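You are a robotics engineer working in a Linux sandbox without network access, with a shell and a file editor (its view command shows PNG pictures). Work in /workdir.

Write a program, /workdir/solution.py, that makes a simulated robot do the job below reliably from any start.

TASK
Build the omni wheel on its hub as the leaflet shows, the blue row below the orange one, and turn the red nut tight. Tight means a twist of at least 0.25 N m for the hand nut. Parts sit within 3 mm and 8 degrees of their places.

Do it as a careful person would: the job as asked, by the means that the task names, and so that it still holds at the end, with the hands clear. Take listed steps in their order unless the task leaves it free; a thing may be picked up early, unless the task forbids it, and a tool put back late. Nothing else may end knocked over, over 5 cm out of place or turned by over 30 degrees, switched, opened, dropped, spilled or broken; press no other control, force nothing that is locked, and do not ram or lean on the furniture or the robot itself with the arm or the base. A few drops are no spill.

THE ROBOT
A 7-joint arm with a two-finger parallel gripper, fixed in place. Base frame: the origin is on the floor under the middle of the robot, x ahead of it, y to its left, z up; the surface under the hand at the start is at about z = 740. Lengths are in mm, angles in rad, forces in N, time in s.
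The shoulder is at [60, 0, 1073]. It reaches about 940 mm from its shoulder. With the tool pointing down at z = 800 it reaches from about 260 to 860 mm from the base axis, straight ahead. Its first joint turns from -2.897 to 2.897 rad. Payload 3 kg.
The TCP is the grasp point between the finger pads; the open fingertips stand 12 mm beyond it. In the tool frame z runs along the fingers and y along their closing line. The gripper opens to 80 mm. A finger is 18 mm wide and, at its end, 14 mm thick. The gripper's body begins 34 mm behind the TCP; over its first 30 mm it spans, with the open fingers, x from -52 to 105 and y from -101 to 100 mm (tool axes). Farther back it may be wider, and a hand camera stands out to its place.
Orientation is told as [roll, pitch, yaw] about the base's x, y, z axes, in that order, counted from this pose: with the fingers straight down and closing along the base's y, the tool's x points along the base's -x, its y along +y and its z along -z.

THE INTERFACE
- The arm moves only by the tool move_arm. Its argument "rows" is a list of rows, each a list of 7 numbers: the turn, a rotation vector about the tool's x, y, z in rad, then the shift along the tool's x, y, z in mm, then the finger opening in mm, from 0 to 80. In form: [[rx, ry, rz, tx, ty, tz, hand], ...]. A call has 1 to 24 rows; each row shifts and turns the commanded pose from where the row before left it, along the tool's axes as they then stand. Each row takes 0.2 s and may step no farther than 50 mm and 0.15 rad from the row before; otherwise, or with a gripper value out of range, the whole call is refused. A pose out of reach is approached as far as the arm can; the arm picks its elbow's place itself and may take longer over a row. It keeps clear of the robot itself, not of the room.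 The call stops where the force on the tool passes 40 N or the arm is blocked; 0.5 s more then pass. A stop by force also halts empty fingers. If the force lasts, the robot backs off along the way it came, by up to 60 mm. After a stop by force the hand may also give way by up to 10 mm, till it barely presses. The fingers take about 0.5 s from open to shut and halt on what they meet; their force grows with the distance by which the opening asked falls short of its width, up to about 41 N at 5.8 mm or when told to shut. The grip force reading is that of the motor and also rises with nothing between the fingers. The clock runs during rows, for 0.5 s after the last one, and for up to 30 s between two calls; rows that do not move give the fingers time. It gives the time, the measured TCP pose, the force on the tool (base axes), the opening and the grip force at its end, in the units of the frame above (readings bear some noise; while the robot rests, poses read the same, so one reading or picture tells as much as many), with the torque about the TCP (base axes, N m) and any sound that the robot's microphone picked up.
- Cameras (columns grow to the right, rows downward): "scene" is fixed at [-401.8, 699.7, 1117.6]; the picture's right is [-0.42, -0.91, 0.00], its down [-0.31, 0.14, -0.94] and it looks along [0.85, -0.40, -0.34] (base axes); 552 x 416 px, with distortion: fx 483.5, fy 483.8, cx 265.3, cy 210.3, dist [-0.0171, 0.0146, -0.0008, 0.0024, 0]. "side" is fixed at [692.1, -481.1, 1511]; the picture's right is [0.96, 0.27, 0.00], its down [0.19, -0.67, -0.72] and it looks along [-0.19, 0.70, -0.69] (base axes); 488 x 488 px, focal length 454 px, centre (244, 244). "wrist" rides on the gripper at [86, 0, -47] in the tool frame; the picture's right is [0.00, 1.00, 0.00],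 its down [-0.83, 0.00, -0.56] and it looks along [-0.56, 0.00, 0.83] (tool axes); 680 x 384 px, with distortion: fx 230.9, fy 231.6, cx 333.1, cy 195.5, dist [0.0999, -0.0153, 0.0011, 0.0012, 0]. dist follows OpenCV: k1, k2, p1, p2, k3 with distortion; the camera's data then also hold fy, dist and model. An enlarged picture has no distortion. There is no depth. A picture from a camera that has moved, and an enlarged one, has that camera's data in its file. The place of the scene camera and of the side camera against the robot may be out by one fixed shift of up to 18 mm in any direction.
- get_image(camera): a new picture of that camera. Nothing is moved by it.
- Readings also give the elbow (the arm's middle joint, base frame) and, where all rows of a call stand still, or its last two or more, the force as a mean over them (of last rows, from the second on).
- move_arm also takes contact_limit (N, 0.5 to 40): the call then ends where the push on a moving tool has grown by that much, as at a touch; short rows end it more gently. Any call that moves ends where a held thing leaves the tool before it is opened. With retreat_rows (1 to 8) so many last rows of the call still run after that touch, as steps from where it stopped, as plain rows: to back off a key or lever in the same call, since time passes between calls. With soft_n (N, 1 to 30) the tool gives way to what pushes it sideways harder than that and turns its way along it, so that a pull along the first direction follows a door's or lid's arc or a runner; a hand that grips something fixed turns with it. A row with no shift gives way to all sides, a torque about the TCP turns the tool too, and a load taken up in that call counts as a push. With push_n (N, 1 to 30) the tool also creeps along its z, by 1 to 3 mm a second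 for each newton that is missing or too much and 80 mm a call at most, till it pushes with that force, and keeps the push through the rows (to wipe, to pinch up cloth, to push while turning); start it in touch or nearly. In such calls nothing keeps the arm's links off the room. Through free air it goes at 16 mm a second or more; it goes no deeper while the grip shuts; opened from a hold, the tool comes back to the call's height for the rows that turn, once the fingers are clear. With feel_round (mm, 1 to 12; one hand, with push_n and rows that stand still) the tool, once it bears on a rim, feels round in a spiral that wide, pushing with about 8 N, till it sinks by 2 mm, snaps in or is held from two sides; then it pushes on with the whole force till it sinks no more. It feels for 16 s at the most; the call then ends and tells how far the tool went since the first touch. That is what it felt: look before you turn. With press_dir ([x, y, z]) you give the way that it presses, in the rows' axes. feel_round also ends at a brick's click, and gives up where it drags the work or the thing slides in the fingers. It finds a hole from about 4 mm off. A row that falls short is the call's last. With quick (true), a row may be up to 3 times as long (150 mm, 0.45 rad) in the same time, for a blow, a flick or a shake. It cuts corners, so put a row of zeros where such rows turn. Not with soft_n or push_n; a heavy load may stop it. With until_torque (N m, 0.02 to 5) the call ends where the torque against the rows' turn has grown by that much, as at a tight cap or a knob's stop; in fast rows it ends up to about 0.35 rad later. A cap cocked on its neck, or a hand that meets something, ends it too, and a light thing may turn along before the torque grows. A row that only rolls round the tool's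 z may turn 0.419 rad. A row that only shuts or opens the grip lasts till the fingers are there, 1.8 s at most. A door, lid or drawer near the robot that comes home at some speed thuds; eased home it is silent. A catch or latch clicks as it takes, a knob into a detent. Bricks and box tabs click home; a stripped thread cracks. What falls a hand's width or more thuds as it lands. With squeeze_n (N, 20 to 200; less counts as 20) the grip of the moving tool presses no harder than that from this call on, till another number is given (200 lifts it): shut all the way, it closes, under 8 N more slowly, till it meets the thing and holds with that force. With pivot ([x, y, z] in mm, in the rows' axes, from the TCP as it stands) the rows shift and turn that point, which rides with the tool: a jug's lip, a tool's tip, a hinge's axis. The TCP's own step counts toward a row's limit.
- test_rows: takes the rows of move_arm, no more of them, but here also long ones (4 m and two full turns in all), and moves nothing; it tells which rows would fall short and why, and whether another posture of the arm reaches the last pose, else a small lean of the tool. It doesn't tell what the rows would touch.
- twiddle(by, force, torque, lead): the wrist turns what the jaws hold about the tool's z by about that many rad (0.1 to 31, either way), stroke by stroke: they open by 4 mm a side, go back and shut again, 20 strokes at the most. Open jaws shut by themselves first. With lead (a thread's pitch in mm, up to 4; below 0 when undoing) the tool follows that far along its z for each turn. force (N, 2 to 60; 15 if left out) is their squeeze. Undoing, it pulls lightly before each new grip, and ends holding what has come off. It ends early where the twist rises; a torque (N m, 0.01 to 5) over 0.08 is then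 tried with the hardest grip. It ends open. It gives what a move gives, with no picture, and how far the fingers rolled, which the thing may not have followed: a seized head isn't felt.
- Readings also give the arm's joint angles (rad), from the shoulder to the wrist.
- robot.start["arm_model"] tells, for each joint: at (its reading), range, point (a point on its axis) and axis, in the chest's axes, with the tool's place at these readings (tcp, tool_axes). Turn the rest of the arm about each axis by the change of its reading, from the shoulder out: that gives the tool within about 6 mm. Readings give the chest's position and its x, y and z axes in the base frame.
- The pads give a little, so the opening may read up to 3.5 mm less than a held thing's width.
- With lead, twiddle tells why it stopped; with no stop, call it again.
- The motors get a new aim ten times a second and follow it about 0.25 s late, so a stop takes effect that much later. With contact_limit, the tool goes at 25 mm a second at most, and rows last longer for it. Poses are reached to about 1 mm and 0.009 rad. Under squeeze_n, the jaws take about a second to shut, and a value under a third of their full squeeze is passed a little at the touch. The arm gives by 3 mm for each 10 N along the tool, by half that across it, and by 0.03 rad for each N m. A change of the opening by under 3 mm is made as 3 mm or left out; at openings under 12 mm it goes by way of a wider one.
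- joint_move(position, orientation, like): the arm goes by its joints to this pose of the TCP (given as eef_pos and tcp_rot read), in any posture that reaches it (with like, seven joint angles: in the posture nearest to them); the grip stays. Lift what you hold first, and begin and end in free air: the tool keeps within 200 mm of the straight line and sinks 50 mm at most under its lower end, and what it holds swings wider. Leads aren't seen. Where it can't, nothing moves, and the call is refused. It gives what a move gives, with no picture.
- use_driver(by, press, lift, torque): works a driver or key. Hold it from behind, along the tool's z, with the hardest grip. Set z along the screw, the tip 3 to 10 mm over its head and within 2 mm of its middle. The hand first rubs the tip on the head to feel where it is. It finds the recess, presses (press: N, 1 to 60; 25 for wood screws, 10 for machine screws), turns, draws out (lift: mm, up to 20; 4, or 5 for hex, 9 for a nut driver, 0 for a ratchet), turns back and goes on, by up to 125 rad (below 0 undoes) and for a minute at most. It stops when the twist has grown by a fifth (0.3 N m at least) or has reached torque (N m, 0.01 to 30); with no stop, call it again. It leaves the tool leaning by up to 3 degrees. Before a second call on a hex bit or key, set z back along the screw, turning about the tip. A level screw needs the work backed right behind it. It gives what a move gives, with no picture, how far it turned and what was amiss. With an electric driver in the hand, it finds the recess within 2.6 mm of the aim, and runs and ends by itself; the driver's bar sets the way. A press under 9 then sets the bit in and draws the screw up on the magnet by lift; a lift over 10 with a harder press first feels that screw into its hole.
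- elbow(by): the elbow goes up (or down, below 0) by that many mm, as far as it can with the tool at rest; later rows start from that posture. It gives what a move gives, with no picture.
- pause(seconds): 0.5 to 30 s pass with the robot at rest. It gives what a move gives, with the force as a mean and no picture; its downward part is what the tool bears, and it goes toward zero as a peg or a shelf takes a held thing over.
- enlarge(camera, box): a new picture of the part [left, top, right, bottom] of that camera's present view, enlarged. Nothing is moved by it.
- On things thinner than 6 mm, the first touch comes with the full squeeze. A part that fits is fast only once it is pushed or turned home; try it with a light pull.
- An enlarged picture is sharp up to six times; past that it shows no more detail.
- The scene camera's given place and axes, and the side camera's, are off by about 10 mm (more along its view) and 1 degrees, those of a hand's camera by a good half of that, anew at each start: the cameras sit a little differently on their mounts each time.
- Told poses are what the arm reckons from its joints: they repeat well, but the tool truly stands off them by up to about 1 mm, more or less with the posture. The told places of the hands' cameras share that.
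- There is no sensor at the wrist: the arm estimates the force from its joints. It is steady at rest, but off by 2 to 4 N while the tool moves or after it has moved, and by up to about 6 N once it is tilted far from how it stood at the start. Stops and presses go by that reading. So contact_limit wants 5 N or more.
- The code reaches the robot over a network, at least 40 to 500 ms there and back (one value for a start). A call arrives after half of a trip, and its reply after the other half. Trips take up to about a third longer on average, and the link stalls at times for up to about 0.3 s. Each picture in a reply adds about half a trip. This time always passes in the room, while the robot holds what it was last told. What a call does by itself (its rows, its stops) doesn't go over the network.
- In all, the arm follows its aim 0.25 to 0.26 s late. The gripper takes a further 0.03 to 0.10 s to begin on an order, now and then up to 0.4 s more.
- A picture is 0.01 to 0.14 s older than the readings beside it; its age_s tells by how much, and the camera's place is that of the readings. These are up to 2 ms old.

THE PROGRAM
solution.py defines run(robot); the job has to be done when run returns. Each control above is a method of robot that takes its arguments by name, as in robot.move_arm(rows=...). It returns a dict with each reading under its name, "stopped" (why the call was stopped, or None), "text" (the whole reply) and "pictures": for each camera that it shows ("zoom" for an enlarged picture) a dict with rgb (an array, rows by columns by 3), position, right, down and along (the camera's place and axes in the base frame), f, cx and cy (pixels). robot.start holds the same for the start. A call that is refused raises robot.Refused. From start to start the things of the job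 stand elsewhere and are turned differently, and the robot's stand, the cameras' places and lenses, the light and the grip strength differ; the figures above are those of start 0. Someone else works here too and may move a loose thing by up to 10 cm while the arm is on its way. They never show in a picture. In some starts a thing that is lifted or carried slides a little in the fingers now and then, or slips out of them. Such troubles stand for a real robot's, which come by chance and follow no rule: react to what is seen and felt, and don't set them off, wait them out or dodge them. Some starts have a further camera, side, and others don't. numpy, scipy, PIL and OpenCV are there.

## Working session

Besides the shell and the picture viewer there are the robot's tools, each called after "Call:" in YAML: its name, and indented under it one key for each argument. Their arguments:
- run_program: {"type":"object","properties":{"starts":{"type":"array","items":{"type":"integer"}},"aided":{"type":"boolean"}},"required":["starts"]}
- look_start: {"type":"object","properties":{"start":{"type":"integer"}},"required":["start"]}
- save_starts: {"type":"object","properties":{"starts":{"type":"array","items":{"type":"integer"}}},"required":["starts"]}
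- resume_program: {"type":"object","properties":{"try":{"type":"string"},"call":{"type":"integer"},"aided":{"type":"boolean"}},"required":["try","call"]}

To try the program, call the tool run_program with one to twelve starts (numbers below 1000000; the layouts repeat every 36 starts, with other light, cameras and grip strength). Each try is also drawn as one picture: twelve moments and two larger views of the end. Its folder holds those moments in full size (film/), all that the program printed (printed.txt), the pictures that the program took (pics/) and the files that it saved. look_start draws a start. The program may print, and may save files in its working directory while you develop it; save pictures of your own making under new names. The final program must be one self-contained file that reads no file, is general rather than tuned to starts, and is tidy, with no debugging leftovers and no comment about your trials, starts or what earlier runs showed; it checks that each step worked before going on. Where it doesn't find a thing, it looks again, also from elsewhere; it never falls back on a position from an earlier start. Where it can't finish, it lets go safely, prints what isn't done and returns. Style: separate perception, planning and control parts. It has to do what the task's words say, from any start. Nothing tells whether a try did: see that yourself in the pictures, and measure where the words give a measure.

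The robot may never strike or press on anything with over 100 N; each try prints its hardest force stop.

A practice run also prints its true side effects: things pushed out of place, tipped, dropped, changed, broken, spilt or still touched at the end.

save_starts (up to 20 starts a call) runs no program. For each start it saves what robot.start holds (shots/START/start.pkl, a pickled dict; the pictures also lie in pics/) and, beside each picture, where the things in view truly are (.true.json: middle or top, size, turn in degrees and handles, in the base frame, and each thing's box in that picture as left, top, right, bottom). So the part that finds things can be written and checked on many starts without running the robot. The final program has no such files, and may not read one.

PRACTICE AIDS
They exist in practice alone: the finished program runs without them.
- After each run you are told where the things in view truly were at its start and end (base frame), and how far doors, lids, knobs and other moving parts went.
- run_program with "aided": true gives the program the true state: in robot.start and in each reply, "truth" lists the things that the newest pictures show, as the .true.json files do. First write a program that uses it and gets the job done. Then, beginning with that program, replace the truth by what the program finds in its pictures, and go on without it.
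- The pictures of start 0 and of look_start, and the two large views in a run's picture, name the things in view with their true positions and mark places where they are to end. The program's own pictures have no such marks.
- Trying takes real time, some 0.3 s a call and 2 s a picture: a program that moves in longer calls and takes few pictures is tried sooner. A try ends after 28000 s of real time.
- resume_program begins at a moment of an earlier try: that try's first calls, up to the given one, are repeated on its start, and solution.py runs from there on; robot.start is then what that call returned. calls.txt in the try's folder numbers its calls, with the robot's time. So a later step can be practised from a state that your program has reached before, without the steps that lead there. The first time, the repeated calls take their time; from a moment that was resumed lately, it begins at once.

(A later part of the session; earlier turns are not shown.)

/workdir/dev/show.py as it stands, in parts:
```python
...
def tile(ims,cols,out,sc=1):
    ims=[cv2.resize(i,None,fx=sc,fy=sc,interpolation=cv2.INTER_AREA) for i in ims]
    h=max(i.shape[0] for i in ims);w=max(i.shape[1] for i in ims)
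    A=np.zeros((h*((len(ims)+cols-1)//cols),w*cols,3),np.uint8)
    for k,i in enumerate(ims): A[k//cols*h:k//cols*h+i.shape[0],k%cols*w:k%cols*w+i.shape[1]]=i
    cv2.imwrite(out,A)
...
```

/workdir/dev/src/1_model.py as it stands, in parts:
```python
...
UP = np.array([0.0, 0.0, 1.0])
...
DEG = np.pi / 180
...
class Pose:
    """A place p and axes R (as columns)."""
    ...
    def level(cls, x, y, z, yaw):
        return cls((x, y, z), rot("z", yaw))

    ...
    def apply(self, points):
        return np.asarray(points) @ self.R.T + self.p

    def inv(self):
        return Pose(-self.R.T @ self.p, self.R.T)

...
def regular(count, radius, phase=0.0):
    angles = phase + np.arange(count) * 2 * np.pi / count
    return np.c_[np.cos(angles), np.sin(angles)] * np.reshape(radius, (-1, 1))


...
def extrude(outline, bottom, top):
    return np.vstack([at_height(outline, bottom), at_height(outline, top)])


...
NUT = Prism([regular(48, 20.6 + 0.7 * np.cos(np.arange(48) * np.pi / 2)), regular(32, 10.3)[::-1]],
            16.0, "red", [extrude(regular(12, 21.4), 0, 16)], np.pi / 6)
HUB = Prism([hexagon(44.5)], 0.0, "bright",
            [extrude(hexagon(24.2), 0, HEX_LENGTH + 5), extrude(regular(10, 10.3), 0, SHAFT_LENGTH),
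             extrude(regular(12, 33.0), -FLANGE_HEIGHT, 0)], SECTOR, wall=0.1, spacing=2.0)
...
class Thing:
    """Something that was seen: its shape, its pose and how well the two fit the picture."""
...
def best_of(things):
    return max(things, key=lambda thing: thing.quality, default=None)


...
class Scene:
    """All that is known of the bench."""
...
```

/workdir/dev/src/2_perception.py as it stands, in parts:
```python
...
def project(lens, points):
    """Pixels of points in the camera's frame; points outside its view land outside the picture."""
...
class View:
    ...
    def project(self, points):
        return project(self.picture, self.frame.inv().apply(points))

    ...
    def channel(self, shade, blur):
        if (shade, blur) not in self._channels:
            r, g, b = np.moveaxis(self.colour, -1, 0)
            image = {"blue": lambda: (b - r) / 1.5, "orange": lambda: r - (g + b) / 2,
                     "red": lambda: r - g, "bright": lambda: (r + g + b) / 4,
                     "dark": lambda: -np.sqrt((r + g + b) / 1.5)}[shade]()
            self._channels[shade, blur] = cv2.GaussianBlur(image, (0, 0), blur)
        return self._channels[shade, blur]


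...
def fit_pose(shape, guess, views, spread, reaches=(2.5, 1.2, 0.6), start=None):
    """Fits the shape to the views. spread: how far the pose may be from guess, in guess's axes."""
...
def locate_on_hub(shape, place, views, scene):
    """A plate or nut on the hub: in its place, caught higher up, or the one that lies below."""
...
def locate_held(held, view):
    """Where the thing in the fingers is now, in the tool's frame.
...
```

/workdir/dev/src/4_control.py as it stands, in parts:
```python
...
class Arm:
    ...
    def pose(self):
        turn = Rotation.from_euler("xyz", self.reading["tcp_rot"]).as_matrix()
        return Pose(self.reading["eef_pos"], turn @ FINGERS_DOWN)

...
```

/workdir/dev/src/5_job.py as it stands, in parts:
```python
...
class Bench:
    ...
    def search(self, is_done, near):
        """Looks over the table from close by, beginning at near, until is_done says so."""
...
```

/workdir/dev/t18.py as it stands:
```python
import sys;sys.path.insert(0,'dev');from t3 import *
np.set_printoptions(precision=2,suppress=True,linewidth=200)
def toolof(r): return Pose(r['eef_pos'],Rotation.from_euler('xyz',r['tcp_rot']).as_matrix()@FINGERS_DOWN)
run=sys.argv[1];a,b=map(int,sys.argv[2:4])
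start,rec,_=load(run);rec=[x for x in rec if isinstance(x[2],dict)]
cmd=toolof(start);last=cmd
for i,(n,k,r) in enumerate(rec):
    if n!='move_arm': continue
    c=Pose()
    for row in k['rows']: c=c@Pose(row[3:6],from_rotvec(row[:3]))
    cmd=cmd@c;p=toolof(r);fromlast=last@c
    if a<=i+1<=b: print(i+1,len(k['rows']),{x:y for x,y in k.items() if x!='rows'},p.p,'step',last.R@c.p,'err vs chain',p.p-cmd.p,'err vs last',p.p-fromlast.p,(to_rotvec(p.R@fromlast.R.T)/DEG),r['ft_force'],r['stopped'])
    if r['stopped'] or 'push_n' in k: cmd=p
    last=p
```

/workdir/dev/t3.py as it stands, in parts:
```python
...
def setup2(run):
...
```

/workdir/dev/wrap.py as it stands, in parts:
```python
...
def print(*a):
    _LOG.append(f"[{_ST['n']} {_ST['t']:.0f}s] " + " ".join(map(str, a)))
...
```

Call:
run_program:
  starts: [22,5]

```text
start 22: the program ran to its end; ended at 786 s after 587 calls; force stops 0; side effects: none; picture: runs/015_start22/film.png
truly, at the start (base frame, mm): slotted carrier middle [193.0, 463.0, 747.0], turned -60.0 degrees; wheel roller middle [406.0, 113.0, 751.0], turned -67.0 degrees; wheel roller middle [513.0, 476.0, 751.0], turned 49.0 degrees; wheel roller middle [426.0, 297.0, 751.0], turned 17.0 degrees; wheel roller middle [535.0, 14.0, 751.0], turned -18.0 degrees; wheel roller middle [331.0, 224.0, 751.0], turned 120.0 degrees; wheel roller middle [674.0, 356.0, 751.0], turned 37.0 degrees; plain cover middle [-4.0, 654.0, 744.0], turned 7.0 degrees; slotted carrier middle [334.0, 599.0, 747.0], turned -37.0 degrees; wheel roller middle [342.0, 310.0, 751.0], turned -156.0 degrees; wheel roller middle [485.0, 81.0, 751.0], turned -164.0 degrees; wheel roller middle [781.0, 163.0, 751.0], turned 177.0 degrees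; wheel roller middle [494.0, 383.0, 751.0], turned 67.0 degrees; wheel roller middle [294.0, 350.0, 751.0], turned 15.0 degrees; wheel roller middle [732.0, 199.0, 751.0], turned -152.0 degrees; plain cover middle [201.0, 742.0, 744.0], turned 44.0 degrees
truly, at the end (base frame, mm): slotted carrier middle [400.0, 414.0, 781.0], turned -105.0 degrees; wheel roller middle [384.0, 351.0, 785.0], turned -15.0 degrees; wheel roller middle [417.0, 476.0, 785.0], turned -15.0 degrees; wheel roller middle [446.0, 459.0, 808.0], turned 135.0 degrees; wheel roller middle [416.0, 351.0, 808.0], turned 15.0 degrees; wheel roller middle [355.0, 460.0, 785.0], turned -135.0 degrees; wheel roller middle [338.0, 397.0, 785.0], turned 105.0 degrees; plain cover middle [400.0, 414.0, 792.0], turned -45.0 degrees; slotted carrier middle [400.0, 414.0, 804.0], turned -45.0 degrees; wheel roller middle [446.0, 368.0, 785.0], turned -135.0 degrees; wheel roller middle [384.0, 476.0, 808.0], turned 15.0 degrees; wheel roller middle [463.0, 398.0, 808.0], turned 75.0 degrees; wheel roller middle [355.0, 367.0, 808.0], turned 135.0 degrees; wheel roller middle [463.0, 430.0, 785.0], turned 105.0 degrees; wheel roller middle [337.0, 431.0, 808.0], turned -105.0 degrees; plain cover middle [400.0, 414.0, 815.0], turned 15.0 degrees
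[475 578s] Trying again: the plate doesn't go down the hub.
[516 624s] Trying again: the plate doesn't go down the hub.
[587 785s] The wheel is built and its nut is tight.

start 5: the program ran to its end; ended at 197 s after 174 calls; force stops 0; side effects: omni roller0 is still touched; picture: runs/015_start5/film.png
truly, at the start (base frame, mm): slotted carrier middle [207.0, 327.0, 747.0], turned -94.0 degrees; wheel roller middle [336.0, 230.0, 751.0], turned 180.0 degrees; wheel roller middle [695.0, -154.0, 751.0], turned -71.0 degrees; wheel roller middle [619.0, 250.0, 751.0], turned 66.0 degrees; wheel roller middle [723.0, -9.0, 751.0], turned -161.0 degrees; wheel roller middle [508.0, -4.0, 751.0], turned 137.0 degrees; wheel roller middle [520.0, 247.0, 751.0], turned 49.0 degrees; plain cover middle [20.0, 468.0, 744.0], turned 30.0 degrees; slotted carrier middle [329.0, 482.0, 747.0], turned -50.0 degrees; wheel roller middle [427.0, 59.0, 751.0], turned -100.0 degrees; wheel roller middle [544.0, 365.0, 751.0], turned -149.0 degrees; wheel roller middle [317.0, 151.0, 751.0], turned -172.0 degrees; wheel roller middle [431.0, 180.0, 751.0], turned -87.0 degrees; wheel roller middle [484.0, 398.0, 751.0], turned 30.0 degrees; wheel roller middle [561.0, 300.0, 751.0], turned -27.0 degrees; plain cover middle [179.0, 649.0, 744.0], turned 140.0 degrees
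truly, at the end (base frame, mm): slotted carrier middle [435.0, 308.0, 781.0], turned -105.0 degrees; wheel roller middle [394.0, 279.0, 1086.0], turned 175.0 degrees; wheel roller middle [695.0, -154.0, 751.0], turned -71.0 degrees; wheel roller middle [619.0, 250.0, 751.0], turned 66.0 degrees; wheel roller middle [723.0, -9.0, 751.0], turned -161.0 degrees; wheel roller middle [508.0, -4.0, 751.0], turned 137.0 degrees; wheel roller middle [166.0, 505.0, 751.0], turned 88.0 degrees; plain cover middle [20.0, 469.0, 744.0], turned 30.0 degrees; slotted carrier middle [329.0, 482.0, 747.0], turned -50.0 degrees; wheel roller middle [427.0, 59.0, 751.0], turned -100.0 degrees; wheel roller middle [452.0, 370.0, 785.0], turned -15.0 degrees; wheel roller middle [317.0, 151.0, 751.0], turned -172.0 degrees; wheel roller middle [431.0, 180.0, 751.0], turned -87.0 degrees; wheel roller middle [498.0, 325.0, 785.0], turned 105.0 degrees; wheel roller middle [561.0, 300.0, 751.0], turned -27.0 degrees; plain cover middle [179.0, 649.0, 744.0], turned 140.0 degrees
[148 183s] Trying again: the arm can't change its posture.
[151 185s] Trying again: the arm can't change its posture.
[154 188s] Trying again: the arm can't change its posture.
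[157 190s] Trying again: the arm can't change its posture.
[157 190s] Stopped at the blue row's rollers: there is nowhere to lay the part down.
[160 192s] Trying again: the arm can't change its posture.
[163 194s] Trying again: the arm can't change its posture.
[166 196s] Trying again: the arm can't change its posture.
```

```bash
cd /workdir && grep -v "measured\|  carrier\|released\|stock" runs/015_start22/log.txt | cut -c1-330 | sed -n 8,400p | grep -v "^.*SEAT True.*axle \[.* -\?0\. \]" | head -150; grep -m2 REFUSED runs/015_start5/log.txt
```

```text
[32 51s] hub [399.  413.4 774.3] yaw 14.9 tilt 0.0 q 0.99 | base [398.1 414.8 740.4] yaw 40.6 tilt 0.0 q 0.95
[35 55s] hub [399.  413.5 774.3] yaw 14.8 tilt 0.0 q 0.91 | base [398.1 414.8 740.4] yaw 40.6 tilt 0.0 q 0.95
[44 72s] STEP 1 making room round the hub cpu 21
[54 87s]  picked final=False gap 49.0 open 62 tilt 1 hand [0. 0. 6.] yaw -90
[73 112s]  picked final=True gap 19.6 open 34 tilt 8 hand [-0.  -1.2  8.4] yaw -0
[81 123s] STEP 2 the blue carrier cpu 27
[91 135s]  picked final=True gap 57.4 open 74 tilt 0 hand [ 0.  0. 16.] yaw 30
[92 135s]   held [-0.1  0.1 15.4] moved [-0.   0.1 -0.2] turn [ 0.2 -0.1 -0. ] q 0.87
[95 140s]   held [-0.1  0.1 15.4] moved [0. 0. 0.] turn [-0.  0.  0.] q 0.83
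[105 153s] ONHUB blueCarrier [398.8 413.4 774.5] yaw -45.0 tilt 0.2 q 0.96 dz 0.1 dyaw 0.1
[105 153s] STEP 3 the blue row's rollers cpu 30
[115 166s]  picked final=True gap 20.2 open 34 tilt 9 hand [-1.   0.   5.9] yaw 180
[116 166s]   held [-0.7  0.2  6.1] moved [-0.4  0.2  0.3] turn [-0.  -0.7 -0.1] q 0.97
[119 168s]   held [-0.6  0.2  6.1] moved [0.1 0.  0. ] turn [ 0.   0.2 -0.1] q 0.93
[127 176s]   in dz 0.1 q 0.82 kin [0.3 0.  2.2]
[130 179s] SEAT True off [ 0.6 -0.5  0. ] axle [-0.  0.] q 0.79
[140 191s]  picked final=True gap 20.2 open 34 tilt 9 hand [-1.   0.   5.9] yaw 180
[141 191s]   held [0.  0.2 6.4] moved [-0.2  0.2  0.1] turn [-0.  -0.7 -0.2] q 0.89
[144 196s]   held [0.2 0.2 6.2] moved [ 0.2 -0.  -0.1] turn [-0.  -0.   0.1] q 1.00
[150 202s]   in dz 0.2 q 0.95 kin [0.  0.4 1.6]
[153 205s] SEAT True off [-0.3 -0.1  0.3] axle [-0.1 -0.4] q 0.70
[163 217s]  picked final=True gap 20.0 open 34 tilt 11 hand [1.  0.  5.9] yaw 180
[164 217s]   held [-0.1  0.2  6.5] moved [-0.3  0.2  0. ] turn [-0.  -0.2  0.2] q 0.74
[167 221s]   held [-0.2  0.1  6.7] moved [-0.1 -0.1  0.1] turn [-0.  -0.1  0.1] q 0.78
[171 225s]   in dz -0.2 q 1.00 kin [-0.2 -0.2  1.3]
[174 228s] SEAT True off [-0.4 -0.3  0. ] axle [-0.1  0.3] q 0.71
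[185 241s]  picked final=True gap 20.0 open 34 tilt 1 hand [0. 0. 6.] yaw -0
[186 241s]   held [-0.2  0.1  6.5] moved [0.  0.1 0.2] turn [-0.  -0.5  0.2] q 0.90
[189 246s]   held [-0.1  0.1  6.6] moved [ 0.  -0.   0.1] turn [-0.   0.1  0. ] q 0.93
[195 252s]   in dz -0.1 q 0.92 kin [-0.1  0.1  2.1]
[198 255s] SEAT True off [-1.2  0.1 -1. ] axle [ 0.6 -1.6] q 0.73
[208 268s]  picked final=True gap 20.0 open 34 tilt 1 hand [0. 0. 6.] yaw 180
[209 268s]   held [-0.1  0.2  6.1] moved [-0.1  0.2  0.2] turn [ 0.  -0.5  0.5] q 0.96
[212 272s]   held [-0.1  0.2  6.2] moved [-0.  -0.   0.1] turn [-0.   0.1  0. ] q 0.94
[217 277s]   in dz 0.4 q 0.89 kin [-0.4 -0.2  1.3]
[220 280s] SEAT True off [-1.6  0.1 -1. ] axle [ 0.4 -1.8] q 0.76
[230 292s]  picked final=True gap 20.0 open 34 tilt 1 hand [0. 0. 6.] yaw 180
[231 292s]   held [-0.   0.2  6.4] moved [-0.   0.2 -0.2] turn [-0.  -0.8  0.1] q 0.99
[234 296s]   held [-0.1  0.2  6.5] moved [-0.1 -0.   0.1] turn [-0.   0.1  0.1] q 0.96
[238 300s]   in dz -0.0 q 0.85 kin [0.3 0.1 2. ]
[241 303s] SEAT True off [-0.4 -0.2 -0.3] axle [ 0.3 -0.2] q 0.80
[247 308s] ONHUB blueCarrier [399.1 413.8 774.6] yaw -45.3 tilt 0.3 q 0.93 dz 0.3 dyaw -0.0
[247 308s] SEAT True off [ 0.5 -0.7 -0. ] axle [-0.  0.] q 0.73
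[247 308s] SEAT True off [-0.3  0.  -0. ] axle [-0. -0.] q 0.73
[247 308s] strays 
[247 308s] STEP 4 the blue cover cpu 41
[257 326s]  picked final=True gap 57.3 open 74 tilt 0 hand [ 0.   0.  14.5] yaw -90
[258 326s]   held [-0.2  0.1 14. ] moved [-0.1  0.1 -0.9] turn [-0.2  0.1  0.2] q 0.80
[261 330s]   held [-0.3  0.  14. ] moved [-0.  -0.1 -0. ] turn [-0.1  0.  -0.1] q 0.77
[271 343s] ONHUB blueCover [398.9 413.8 787.9] yaw -45.3 tilt 0.2 q 0.92 dz -0.0 dyaw -0.1
[271 343s] STEP 5 the orange carrier cpu 42
[282 356s]  picked final=True gap 57.4 open 74 tilt 0 hand [ 0.  0. 16.] yaw -150
[283 356s]   held [ 0.   0.2 15.2] moved [ 0.3  0.2 -0.2] turn [-0.3 -0.1 -0. ] q 0.56
[286 360s]   held [ 0.   0.2 15.2] moved [0. 0. 0.] turn [ 0.   0.1 -0. ] q 0.69
[296 374s] ONHUB orangeCarrier [398.9 413.7 797.5] yaw 44.7 tilt 0.2 q 0.82 dz 1.0 dyaw -0.1
[296 374s] STEP 6 the orange row's rollers cpu 45
[306 386s]  picked final=True gap 20.2 open 34 tilt 4 hand [0. 0. 6.] yaw 180
[307 386s]   held [0.2 0.2 6.6] moved [-0.3  0.2  0.1] turn [ 0.   0.  -0.2] q 1.00
[310 390s]   held [0.2 0.2 6.7] moved [-0.1  0.   0.1] turn [ 0.   0.1 -0. ] q 0.86
[316 396s]   in dz -0.1 q 0.97 kin [-0.5 -0.4  1.1]
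[319 400s] SEAT True off [ 0.5 -0.5 -0.1] axle [-0.1  0.1] q 0.74
[328 409s]  gone
[339 423s]  picked final=True gap 20.2 open 34 tilt 0 hand [0. 0. 6.] yaw 180
[340 423s]   held [-0.1  0.3  5.7] moved [-0.1  0.3 -0.2] turn [-0.   0.1  0. ] q 0.99
[343 427s]   held [-0.2  0.2  5.8] moved [-0.1 -0.1  0.1] turn [0.  0.1 0.1] q 0.87
[347 430s]   in dz -0.0 q 0.95 kin [ 0.  -0.6  2.2]
[360 446s]  picked final=True gap 20.0 open 34 tilt 1 hand [0. 0. 6.] yaw 180
[361 446s]   held [-0.2  0.2  7.3] moved [-0.   0.2  0.3] turn [ 0.  -0.5 -0. ] q 0.99
[364 451s]   held [-0.1  0.2  7.3] moved [ 0.1 -0.   0. ] turn [0.  0.2 0. ] q 0.86
[369 456s]   in dz 0.1 q 0.81 kin [ 0.1 -0.1  1.4]
[372 459s] SEAT True off [-1.1  0.2 -1. ] axle [-0.4 -1.1] q 0.66
[382 472s]  picked final=True gap 20.0 open 34 tilt 4 hand [0. 0. 6.] yaw 180
[383 472s]   held [-0.1  0.2  5.8] moved [-0.2  0.2  0.1] turn [ 0.  -0.4  0.2] q 0.97
[386 476s]   held [-0.2  0.2  5.9] moved [-0.1 -0.   0.1] turn [ 0. -0.  0.] q 0.86
[390 480s]   in dz -0.0 q 0.81 kin [-0.2 -0.3  1.7]
[393 483s] SEAT True off [ 0.3 -0.2 -0.3] axle [ 0.1 -0.3] q 0.71
[403 495s]  picked final=True gap 20.0 open 34 tilt 1 hand [0. 0. 6.] yaw 180
[404 495s]   held [-0.4  0.2  5.4] moved [-0.   0.2  0.1] turn [ 0.  -0.3  0. ] q 0.97
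[407 499s]   held [-0.5  0.1  5.5] moved [-0.1 -0.   0.1] turn [0.  0.1 0.1] q 0.81
[413 505s]   in dz -0.2 q 0.76 kin [-0.3  0.2  1.4]
[416 508s] SEAT True off [-1.6  0.3 -0.9] axle [ 0.1 -0.6] q 0.71
[426 520s]  picked final=True gap 20.2 open 34 tilt 1 hand [0. 0. 6.] yaw -0
[427 520s]   held [0.2 0.2 5.5] moved [0.4 0.2 0.2] turn [ 0.  -0.7 -0.2] q 0.99
[430 525s]   held [0.1 0.2 5.6] moved [-0.1  0.   0.1] turn [ 0.   0.1 -0. ] q 0.87
[436 531s]   in dz -0.3 q 0.52 kin [-0.2 -0.   1.4]
[439 535s] SEAT True off [ 0.1 -0.1  0.1] axle [ 0.2 -0.5] q 0.68
[445 540s] ONHUB orangeCarrier [399.2 413.6 797.5] yaw 44.6 tilt 0.2 q 0.85 dz 1.0 dyaw -0.0
[445 540s] strays 
[445 540s] STEP 7 the orange cover cpu 55
[456 556s]  picked final=True gap 57.1 open 74 tilt 0 hand [ 0.   0.  14.5] yaw -90
[457 556s]   held [-0.2  0.2 13.7] moved [ 0.3  0.2 -0. ] turn [-0.3 -0.2  0.5] q 0.63
[460 560s]   held [-0.2  0.2 13.7] moved [ 0.  -0.1  0. ] turn [-0.   0.1 -0. ] q 0.58
[462 564s]   stop: stopped in row 8: the force on the tool changed by as much as was asked; the commanded pos [399.6, 413.9, 828.1] [-2.7, -0.6, 2.4] 57.1
[463 564s]   held [-0.3  0.2 13.5] moved [-0.1  0.  -0.2] turn [-0.  -0.1 -0. ] q 0.69
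[465 567s]   stop: stopped in row 3: the force on the tool changed by as much as was asked; the commanded pos [399.0, 413.9, 828.5] [0.6, 0.6, 3.2] 57.1
[466 567s]   held [-0.3  0.2 13.6] moved [-0.  0.  0.] turn [ 0. -0. -0.] q 0.70
[468 570s]   stop: stopped in row 3: the force on the tool changed by as much as was asked; the commanded pos [399.7, 413.5, 829.9] [0.9, 0.8, 1.5] 57.1
[469 570s]   held [-0.3  0.2 13.6] moved [ 0. -0.  0.] turn [-0.  0.  0.] q 0.66
[471 573s]   stop: stopped in row 3: the force on the tool changed by as much as was asked; the commanded pos [399.5, 413.3, 830.2] [-0.8, 0.6, 2.1] 57.1
[472 573s]   held [-0.3  0.2 13.6] moved [ 0.  0. -0.] turn [ 0.  -0.1  0. ] q 0.66
[474 576s]   stop: stopped in row 4: the force on the tool changed by as much as was asked; the commanded pos [399.4, 413.6, 830.6] [0.0, 0.3, 1.4] 57.1
[475 578s] Trying again: the plate doesn't go down the hub.
[497 603s]  picked final=True gap 57.0 open 74 tilt 0 hand [ 0.   0.  14.5] yaw -90
[498 603s]   held [-0.4  0.2 14.4] moved [-0.3  0.2 -0.1] turn [ 0.3 -0.2  0.1] q 0.62
[501 607s]   held [-0.4  0.2 14.4] moved [-0.  -0.   0.1] turn [ 0.   0.1 -0. ] q 0.58
[503 611s]   stop: stopped in row 8: the force on the tool changed by as much as was asked; the commanded pos [399.3, 413.2, 829.7] [-1.2, 0.3, -0.8] 57.0
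[504 611s]   held [-0.5  0.2 14.2] moved [-0.1 -0.  -0.2] turn [ 0.  -0.2  0.1] q 0.71
[506 614s]   stop: stopped in row 3: the force on the tool changed by as much as was asked; the commanded pos [399.6, 413.9, 830.8] [-1.4, -0.3, 1.6] 57.0
[507 614s]   held [-0.4  0.2 14.2] moved [ 0. -0.  0.] turn [ 0.  -0.1 -0. ] q 0.68
[509 616s]   stop: stopped in row 4: the force on the tool changed by as much as was asked; the commanded pos [399.2, 413.7, 830.9] [-0.7, 1.0, 2.4] 57.0
[510 616s]   held [-0.5  0.2 14.3] moved [-0. -0.  0.] turn [-0.  0.  0.] q 0.72
[512 620s]   stop: stopped in row 4: the force on the tool changed by as much as was asked; the commanded pos [399.6, 413.9, 831.0] [-0.3, 0.4, 0.5] 57.0
[513 620s]   held [-0.5  0.2 14.3] moved [-0. -0.  0.] turn [0. 0. 0.] q 0.70
[515 623s]   stop: stopped in row 4: the force on the tool changed by as much as was asked; the commanded pos [399.3, 413.0, 830.8] [0.1, 0.6, 1.2] 57.0
[516 624s] Trying again: the plate doesn't go down the hub.
[539 651s]  picked final=True gap 56.8 open 74 tilt 1 hand [ 0.   0.  14.5] yaw -90
[540 651s]   held [ 0.1  0.1 14.9] moved [ 0.   0.1 -0.1] turn [ 0.2 -0.6  0.4] q 0.59
[543 655s]   held [ 0.1  0.2 14.9] moved [-0.  0.  0.] turn [0.  0.1 0. ] q 0.58
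[555 669s] ONHUB orangeCover [399.4 413.2 811.1] yaw -15.6 tilt 0.3 q 0.89 dz 1.0 dyaw -0.2
[555 669s] STEP 8 the red nut cpu 62
[565 682s]  picked final=True gap 41.9 open 56 tilt 0 hand [ 0.   0.  15.5] yaw -165
[566 682s]   held [-0.5  0.2 16.7] moved [-0.6  0.2  1.6] turn [-0.1 -0.5  0. ] q 0.76
[569 686s]   held [-0.7  0.3 16.8] moved [-0.2  0.1  0.1] turn [-0.2 -0.1  0.1] q 0.84
[571 689s]   stop: stopped in row 4: the force on the tool changed by as much as was asked; the commanded pos [398.8, 412.5, 852.2] [-1.0, -0.8, -1.4] 41.9
[571 689s] nut [-0.1 -0.5 61.1]
[572 769s]   stop: the grip shut on nothing [396.7, 415.5, 852.8] [-2.2, 0.4, -0.3] 14.1
[572 769s] TWIDDLE {'by': 31, 'force': 20, 'torque': 0.4, 'lead': 1.5} [396.7 415.5 852.8] [-0.05, -0.06, -0.01] the grip shut on nothing 't: 768.8\neef_pos: [396.7, 415.5, 852.8]\ntcp_rot: [-0.016, 0.009, 1.109]\nft_force: [-2.2, 0.4, -0.3]\nmean force: [-2.11, 0.37, -0.29]\nmoment: [-0.05, -0.06, -0.01]\nfinger_gap: 14.1\ngrip
[572 769s] t: 768.8
eef_pos: [396.7, 415.5, 852.8]
tcp_rot: [-0.016, 0.009, 1.109]
ft_force: [-2.2, 0.4, -0.3]
mean force: [-2.11, 0.37, -0.29]
moment: [-0.05, -0.06, -0.01]
finger_gap: 14.1
grip_force: 39.1
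joint angles: [1.031, 0.326, -0.134, 2.276, 0.049, 0.55, -0.244]
elbow: [161.2, 148.0, 1346.0]
chest position: [-0.1, -0.0, 1073.0]
chest axes: [[1.0, 0.0, 0.0], [0.0, 1.0, 0.0], [0.0, 0.0, 1.0]]
fingers rolled: 13.439
strokes: 6
stopped: the grip shut on nothing [-2.1  2.5 61.7]
[574 771s]   stop: the jaws are shut, and hold nothing [396.4, 415.6, 852.7] [-2.1, 0.1, -0.3] 14.3
[574 771s] TWIDDLE {'by': 31, 'force': 20, 'torque': 0.4, 'lead': 1.5} [396.4 415.6 852.7] [-0.01, -0.1, -0.01] the jaws are shut, and hold nothing 't: 771.3\neef_pos: [396.4, 415.6, 852.7]\ntcp_rot: [-0.016, 0.009, 1.109]\nft_force: [-2.1, 0.1, -0.3]\nmean force: [-2.03, 0.12, -0.21]\nmoment: [-0.01, -0.1, -0.01]\nfinger_gap: 1
[574 771s] t: 771.3
eef_pos: [396.4, 415.6, 852.7]
tcp_rot: [-0.016, 0.009, 1.109]
ft_force: [-2.1, 0.1, -0.3]
mean force: [-2.03, 0.12, -0.21]
moment: [-0.01, -0.1, -0.01]
[148 183s] REFUSED joint_move it found no way there; nothing moved
[151 185s] REFUSED joint_move it found no way there; nothing moved
```

View /workdir/runs/015_start22/film.png

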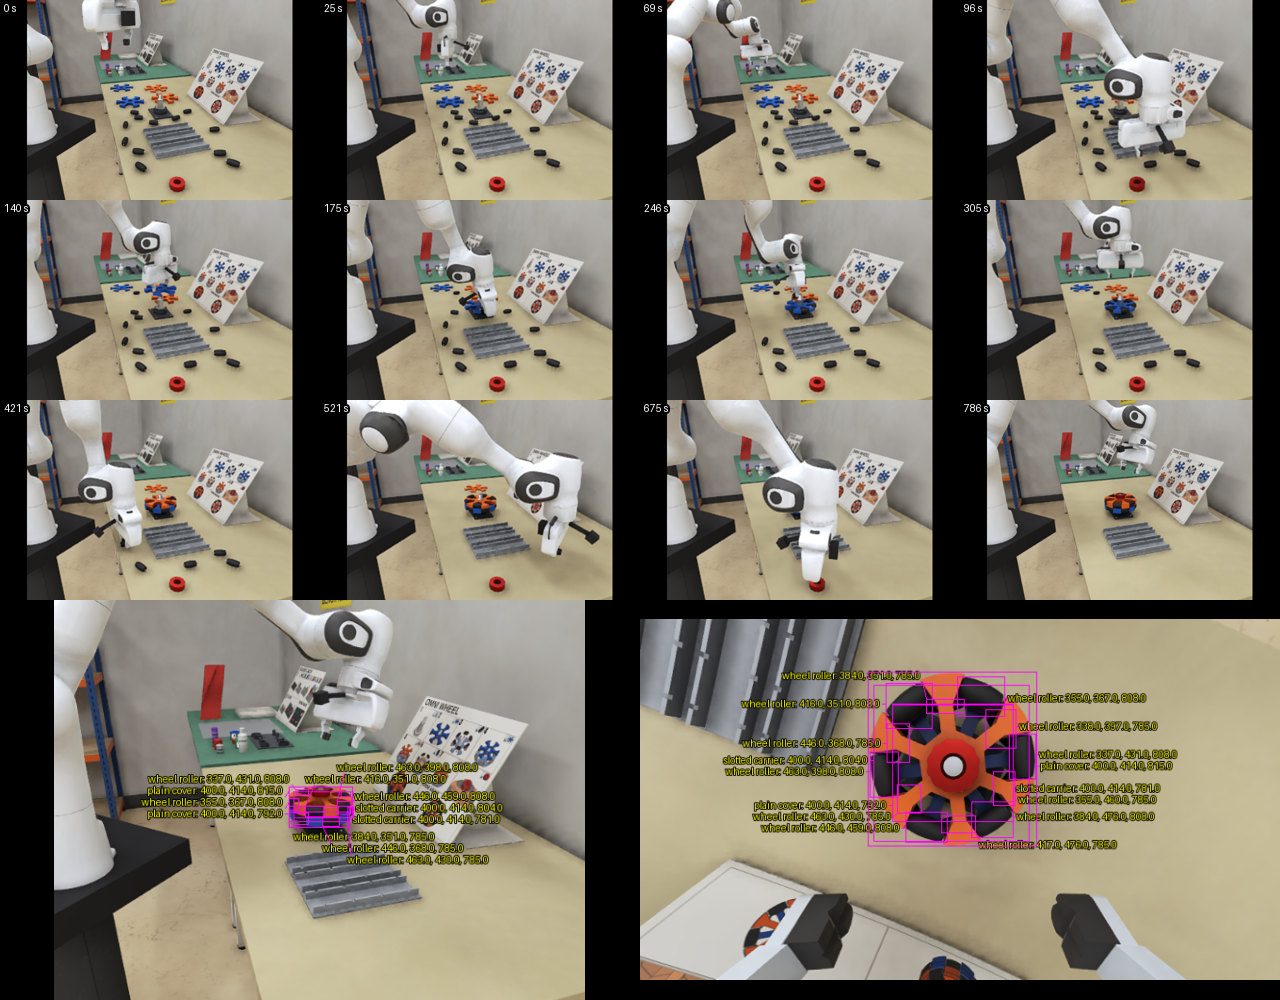

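```bash
cd /workdir && python dev/rp.py runs/015_start22 3 0.75 560-590 && grep "^\[5[6-9]" runs/015_start22/log.txt | cut -c1-170 | tail -8; python dev/t18.py runs/015_start22 458 475 | cut -c1-230;  python dev/t18.py runs/015_start22 540 550 | cut -c1-230; python dev/t18.py runs/015_start22 566 572 | cut -c1-230; tail -n 22 runs/015_start22/calls.txt | cut -c1-200
```

```text
[576 774s] t: 773.8
[578 776s]   stop: the jaws are shut, and hold nothing [395.7, 415.5, 852.7] [-0.9, -0.1, 0.1] 14.4
[578 776s] TWIDDLE {'by': 31, 'force': 20, 'torque': 0.4, 'lead': 1.5} [395.7 415.5 852.7] [-0.06, -0.12, -0.04] the jaws are shut, and hold nothing 't: 776.2\neef_pos: [
[578 776s] t: 776.2
[581 780s]  released nut [396.  416.  835.9] yaw 48.2 tilt 0.8 q 0.00
[587 785s] ONHUB nut [399.4 412.1 826.6] yaw 49.8 tilt 4.6 q 0.49 dz 7.9 dyaw 5.0
[587 785s] The wheel is built and its nut is tight.
[587 785s] cpu 63
459 13 {} [397.3 411.8 870.7] step [ 196.84 -329.64   72.17] err vs chain [ 1.41  1.31 -1.55] err vs last [ 0.06 -0.06 -0.87] [ 0.32 -0.21  0.12] [0.5, 0.3, -1.2] None
461 2 {} [398.5 413.7 856.5] step [  1.77   1.5  -13.97] err vs chain [ 0.89  1.75 -1.78] err vs last [-0.57  0.4  -0.23] [-0.05  0.04  0.  ] [-0.8, 0.5, 0.5] None
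462 8 {'contact_limit': 12.0} [399.6 413.9 828.1] step [  0.5   -0.46 -32.67] err vs chain [1.55 2.48 2.49] err vs last [0.6  0.66 4.27] [ 0.47 -0.33 -0.02] [-2.7, -0.6, 2.4] stopped in row 8: the force on the tool changed by as m
464 2 {} [399.9 413.1 832. ] step [-0.57 -0.77  4.  ] err vs chain [ 0.87 -0.03 -0.1 ] err vs last [ 0.87 -0.03 -0.1 ] [-0.11 -0.16 -0.27] [-1.7, 0.8, -0.4] None
465 3 {'contact_limit': 12.0} [399.  413.9 828.5] step [-0.85 -0.01 -8.45] err vs chain [0.85 0.77 4.85] err vs last [-0.05  0.81  4.95] [0.19 0.54 0.11] [0.6, 0.6, 3.2] stopped in row 3: the force on the tool changed by as much a
467 2 {} [399.2 412.9 832.2] step [ 0.04 -0.77  4.  ] err vs chain [ 0.16 -0.23 -0.3 ] err vs last [ 0.16 -0.23 -0.3 ] [0.05 0.24 0.14] [-0.1, 1.1, -1.3] None
468 3 {'contact_limit': 12.0} [399.7 413.5 829.9] step [-0.04  0.01 -8.84] err vs chain [0.66 0.37 6.24] err vs last [0.54 0.59 6.54] [ 0.12 -0.21  0.06] [0.9, 0.8, 1.5] stopped in row 3: the force on the tool changed by as much a
470 2 {} [399.6 413.  833.7] step [-0.68 -0.36  4.  ] err vs chain [ 0.58 -0.14 -0.2 ] err vs last [ 0.58 -0.14 -0.2 ] [0.12 0.07 0.01] [-0.9, 0.6, 1.3] None
471 4 {'contact_limit': 12.0} [399.5 413.3 830.2] step [ -0.01   0.02 -10.21] err vs chain [0.48 0.16 6.51] err vs last [-0.09  0.28  6.71] [0. 0. 0.] [-0.8, 0.6, 2.1] stopped in row 3: the force on the tool changed by as much as 
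473 2 {} [398.6 412.4 834.5] step [-0.5  -0.15  4.  ] err vs chain [-0.4  -0.75  0.3 ] err vs last [-0.4  -0.75  0.3 ] [-0.02 -0.02 -0.  ] [0.0, 0.6, -0.1] None
474 4 {'contact_limit': 12.0} [399.4 413.6 830.6] step [  0.    -0.   -10.53] err vs chain [0.4  0.45 6.93] err vs last [0.8  1.2  6.63] [ 0.11 -0.03 -0.  ] [0.0, 0.3, 1.4] stopped in row 4: the force on the tool changed by as muc
475 6 {} [399.3 413.2 872.2] step [-0.  0. 42.] err vs chain [-0.1 -0.4 -0.4] err vs last [-0.1 -0.4 -0.4] [-0.11  0.03  0.  ] [0.1, 0.5, -0.2] None
542 10 {} [399.3 413.3 873.9] step [  93.94 -200.22   74.06] err vs chain [-0.25 -0.57  0.74] err vs last [-0.64 -0.88  0.14] [-0.06  0.02 -0.37] [-0.5, 0.1, -0.4] None
544 3 {} [399.1 414.3 858.2] step [ -0.02  -0.16 -15.41] err vs chain [-0.41  0.57  0.46] err vs last [-0.18  1.16 -0.29] [-0.06 -0.01 -0.01] [0.3, -0.3, 0.5] None
545 2 {} [399.4 412.7 858.2] step [ 0.14 -0.73  0.29] err vs chain [-0.26 -0.3   0.17] err vs last [ 0.16 -0.87 -0.29] [ 0.14 -0.03  0.15] [-0.1, 0.6, -0.7] None
546 2 {} [399.1 413.9 858.7] step [-0.16  0.87  0.29] err vs chain [-0.4   0.03  0.39] err vs last [-0.14  0.33  0.21] [ 0.14 -0.03  0.15] [0.4, -0.3, 0.2] None
547 8 {'contact_limit': 12.0} [399.  413.4 826. ] step [  0.14  -0.33 -33.71] err vs chain [-0.55 -0.07  1.4 ] err vs last [-0.24 -0.17  1.01] [ 0.04  0.05 -0.25] [-2.0, -0.8, 9.3] None
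548 2 {} [399.  413.5 825.1] step [0. 0. 0.] err vs chain [-0.55  0.03  0.5 ] err vs last [ 0.   0.1 -0.9] [-0.14 -0.08  0.  ] [-0.4, -0.2, 0.0] None
549 4 {} [399.7 413.5 869.9] step [ 0.26  0.44 45.  ] err vs chain [-0.25 -0.41  0.3 ] err vs last [ 0.44 -0.44 -0.2 ] [ 0.14  0.08 -0.  ] [0.0, 0.4, -0.2] None
568 13 {} [398.1 413.3 872.4] step [-260.83  414.68   70.28] err vs chain [-0.4   0.04  0.65] err vs last [-0.07  0.22 -0.48] [0.22 0.1  0.01] [1.0, -1.0, -0.8] None
570 2 {} [398.3 412.8 860.4] step [  0.79  -0.12 -11.98] err vs chain [-1.02 -0.27  0.63] err vs last [-0.59 -0.38 -0.02] [-0.33 -0.15 -0.09] [-1.7, -0.6, -0.6] None
571 4 {'contact_limit': 6.0} [398.8 412.5 852.2] step [  0.59   0.09 -11.98] err vs chain [-1.12 -0.67  4.41] err vs last [-0.09 -0.39  3.78] [-0.21 -0.11  0.01] [-1.0, -0.8, -1.4] stopped in row 4: the force on the tool changed b
566 682.0 s enlarge
567 682.5 s test_rows
568 685.9 s move_arm
569 686.1 s enlarge
570 687.4 s move_arm
571 688.8 s move_arm
572 768.8 s twiddle
573 769.0 s enlarge
574 771.3 s twiddle
575 771.5 s enlarge
576 773.8 s twiddle
577 774.0 s enlarge
578 776.2 s twiddle
579 776.4 s enlarge
580 777.8 s move_arm
581 779.5 s move_arm
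582 779.7 s test_rows
583 782.2 s move_arm
584 782.4 s enlarge
585 782.7 s test_rows
586 785.2 s move_arm
587 785.4 s enlarge
```

View /workdir/dev/m.png

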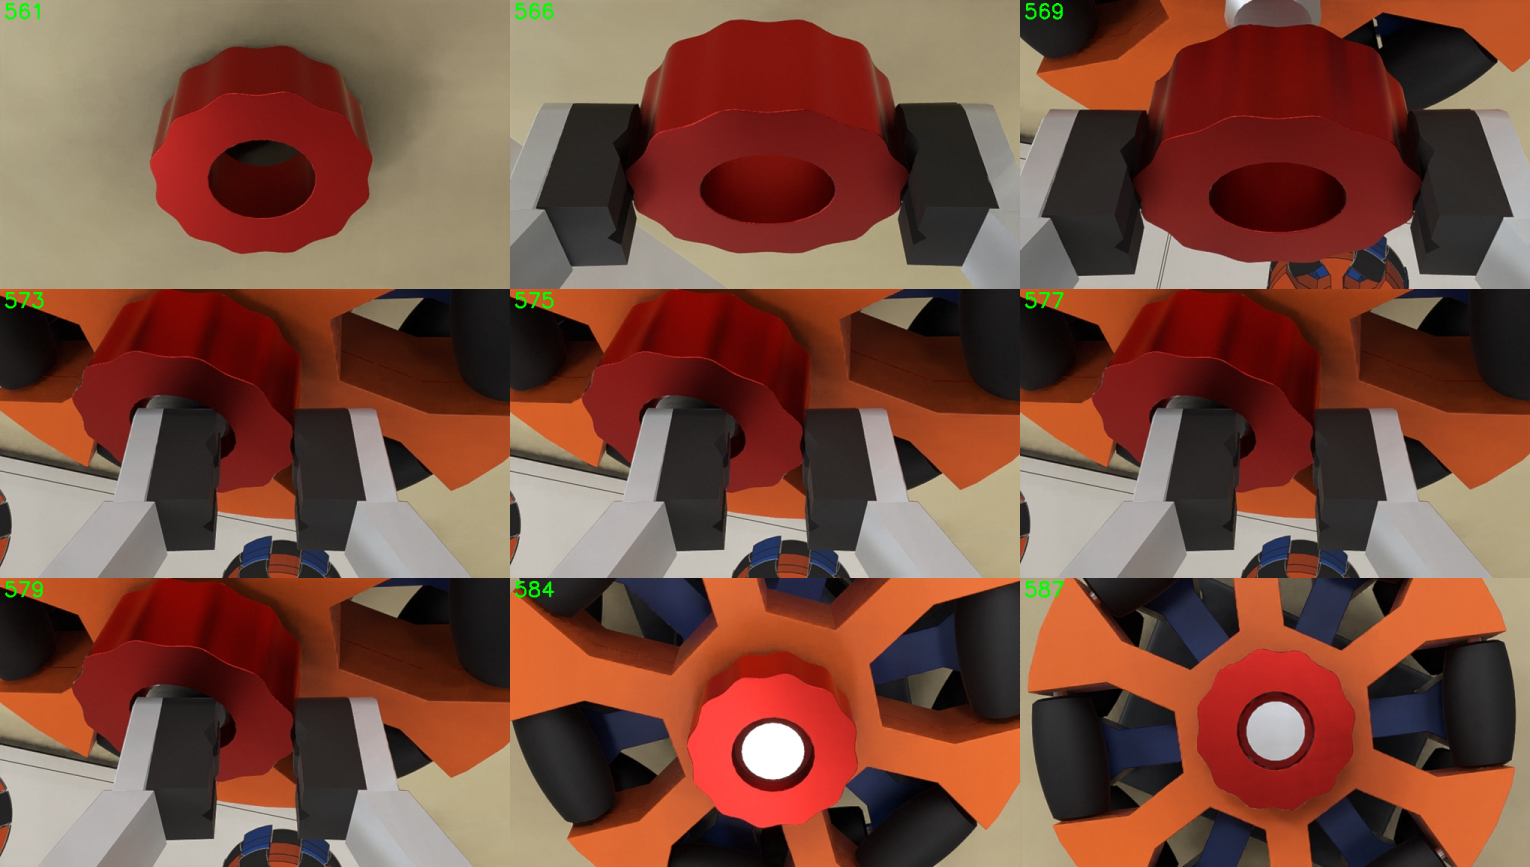

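```bash
cd /workdir && cat > dev/t22.py <<'E'
import sys;sys.path.insert(0,'dev');from t17 import *
V,log,pics,tb=setup2('runs/015_start22');print(tb)
print([l for l in log.split('\n') if 'nut' in l and 'measured' in l])
m=re.search(r'measured nut \[([-\d. ]+)\] yaw ([-\d.]+)',log);g=Pose.level(*np.array(m[1].split(),float),float(m[2])*DEG)
ns=sorted(pics);a=ns[ns.index(561)-1];print(a)
t=fit_pose(NUT,g,[V(a),V(561)],(5,5,5,.002,.002,.3));print(t.pose.p,t.quality)
def both(v,pose,hs=(0,)):
    im=v.picture['rgb'][...,::-1].copy()
    for h,col in [(16,(0,255,0))]+[(h,(255,255,0)) for h in hs]:
        for u in v.project(pose.apply(NUT.points*[1,1,0]+h*UP)): cv2.circle(im,tuple(int(x) for x in (u*16).round()),18,col,-1,cv2.LINE_AA,4)
    return im
ims=[both(V(561),t.pose)]
v=V(566);h=fit_pose(NUT,v.tool@Pose([-0.5,.2,16.7],(V(561).tool.inv()@t.pose).R),[v],(4,4,4,.03,.03,.03),(2.5,1.5,.8,.5));print((v.tool.inv()@h.pose).p,h.quality);ims.append(both(v,h.pose))
best=best_of(fit_pose(NUT,Pose.level(399,413.5,z,y*DEG),[V(584),V(587)],(2,2,5,.002,.002,.2)) for z in (820,823,826,829) for y in (0,10,20));print(best.pose.p,best.pose.yaw/DEG,best.quality)
ims+=[both(V(584),best.pose),both(V(587),best.pose)]
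tile(ims,2,'dev/m.png',1.0)
E
python dev/t22.py
```

```text
740.4
['[561 675s]  measured nut [659.1  -1.9 742.7] yaw 1.1 tilt 0.1 q 0.59']
558
[659.09  -1.92 742.71] 0.6056338028169014
[-0.46  0.24 16.74] 0.7419354838709677
[399.22 413.11 825.12] 20.48023215391162 0.4625
```

View /workdir/dev/m.png

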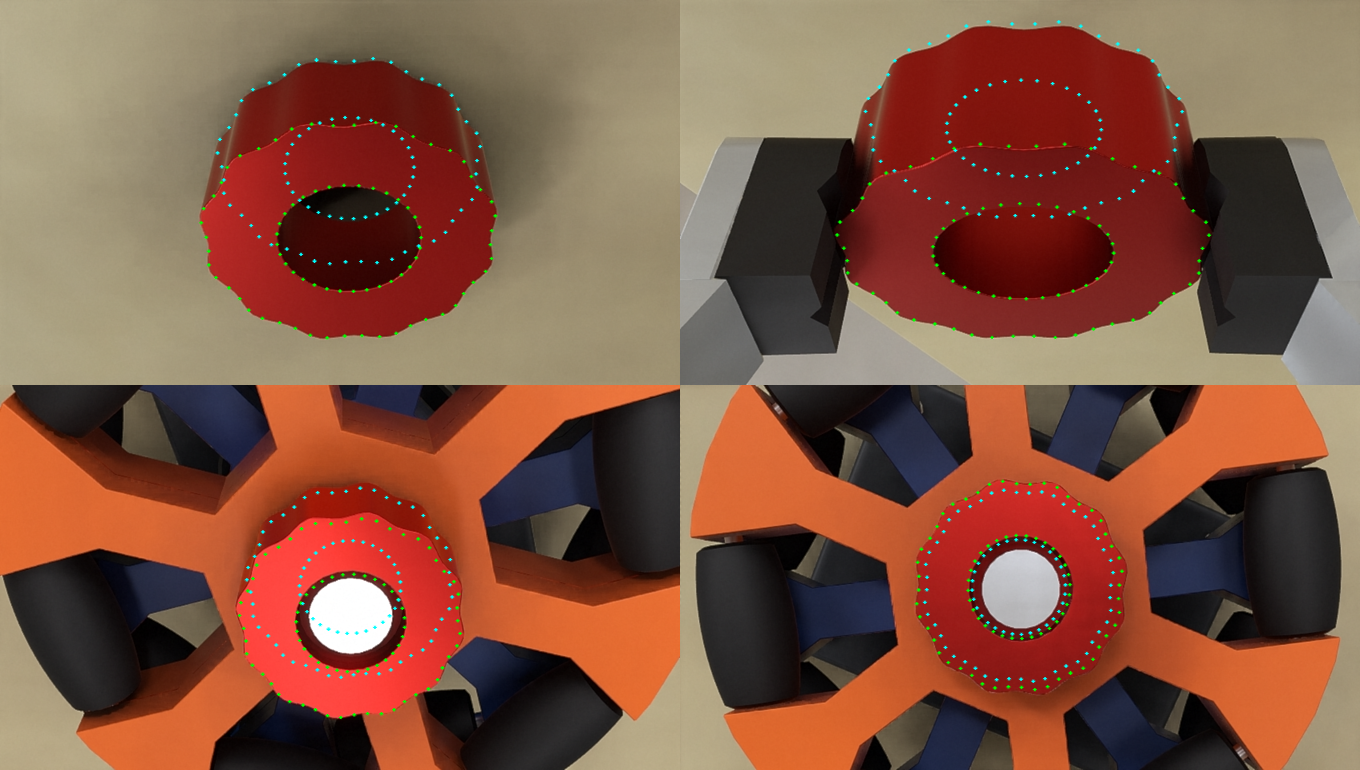

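```bash
cd /workdir && grep -ho "nut \[[^]]*\] [0-9.]*" runs/01[345]_*/log.txt | head -20; grep -h "press" runs/01[345]_*/log.txt | cut -c1-80 | head -0; python - <<'E'
import sys;sys.path.insert(0,'dev');from ed import *
sub(M,[('''            16.0, "red", [extrude(regular(12, 21.4), 0, 16)], np.pi / 6)''','''            18.2, "red", [extrude(regular(12, 21.4), 0, 18.2)], np.pi / 6, wall=15.0)''')])
sub(P,[('"red": lambda: r - g,','"red": lambda: r - 2 * g,')])
E
cat > dev/t23.py <<'E'
import sys;sys.path.insert(0,'dev');from t17 import *
V,log,pics,tb=setup2('runs/015_start22')
t=fit_pose(NUT,Pose.level(659.1,-1.9,740.4,0.02),[V(558),V(561)],(5,5,5,.002,.002,.3));print(t.pose.p,t.quality)
for n in (566,569):
  v=V(n);h=locate_held(Thing(NUT,Pose([-0.5,.2,18.9],(V(561).tool.inv()@t.pose).R)),v);print(h.pose.p,h.quality)
sc=Scene(hub=Thing(HUB,Pose.level(399,413.45,774.4,.26)))
for vs in ([V(584),V(587)],[V(584)],[V(587)],[V(573)],[V(579)]):
  best=best_of(fit_pose(NUT,Pose.level(399,413.5,z,y*DEG),vs,(2,2,5,.002,.002,.2)) for z in (818,820,823,826,829) for y in (0,10,20));print(best.pose.p,best.pose.yaw/DEG,best.quality)
f=locate_on_hub(NUT,Pose.level(399,413.5,819.7,0),[V(584),V(587)],sc);print(f.pose.p,f.pose.tilt/DEG,f.quality)
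E
python dev/t23.py
```

```text
nut [745. -39. 741.] 0.82
nut [ 445. -139.  742.] 0.61
nut [ 654. -406.  741.] 0.68
nut [722. 168. 740.] 0.77
nut [745. -38. 741.] 0.80
nut [ 446. -139.  741.] 0.67
nut [661.  -1. 741.] 0.86
nut [610. -68. 741.] 0.88
nut [660.  -4. 740.] 0.83
nut [659.1  -1.9 742.7] 
nut [396.  416.  835.9] 
nut [399.4 412.1 826.6] 
nut [609. -68. 741.] 0.80
[658.84  -1.94 740.77] 0.5492957746478874
[ 0.52  0.28 18.47] 0.4838709677419355
[-0.35  0.28 18.93] 0.6935483870967742
[399.25 413.14 823.24] 21.038741303579698 0.5125
[400.75 410.37 827.72] 20.450221793651625 0.8974358974358975
[399.03 413.54 827.52] 20.42662212493 0.975
[395.46 398.41 832.31] 7.520737446200936 0.2978723404255319
[404.3  407.97 826.31] 40.54909374206096 0.2564102564102564
[399.36 412.45 823.56] 2.180116891226388 0.4583333333333333
```

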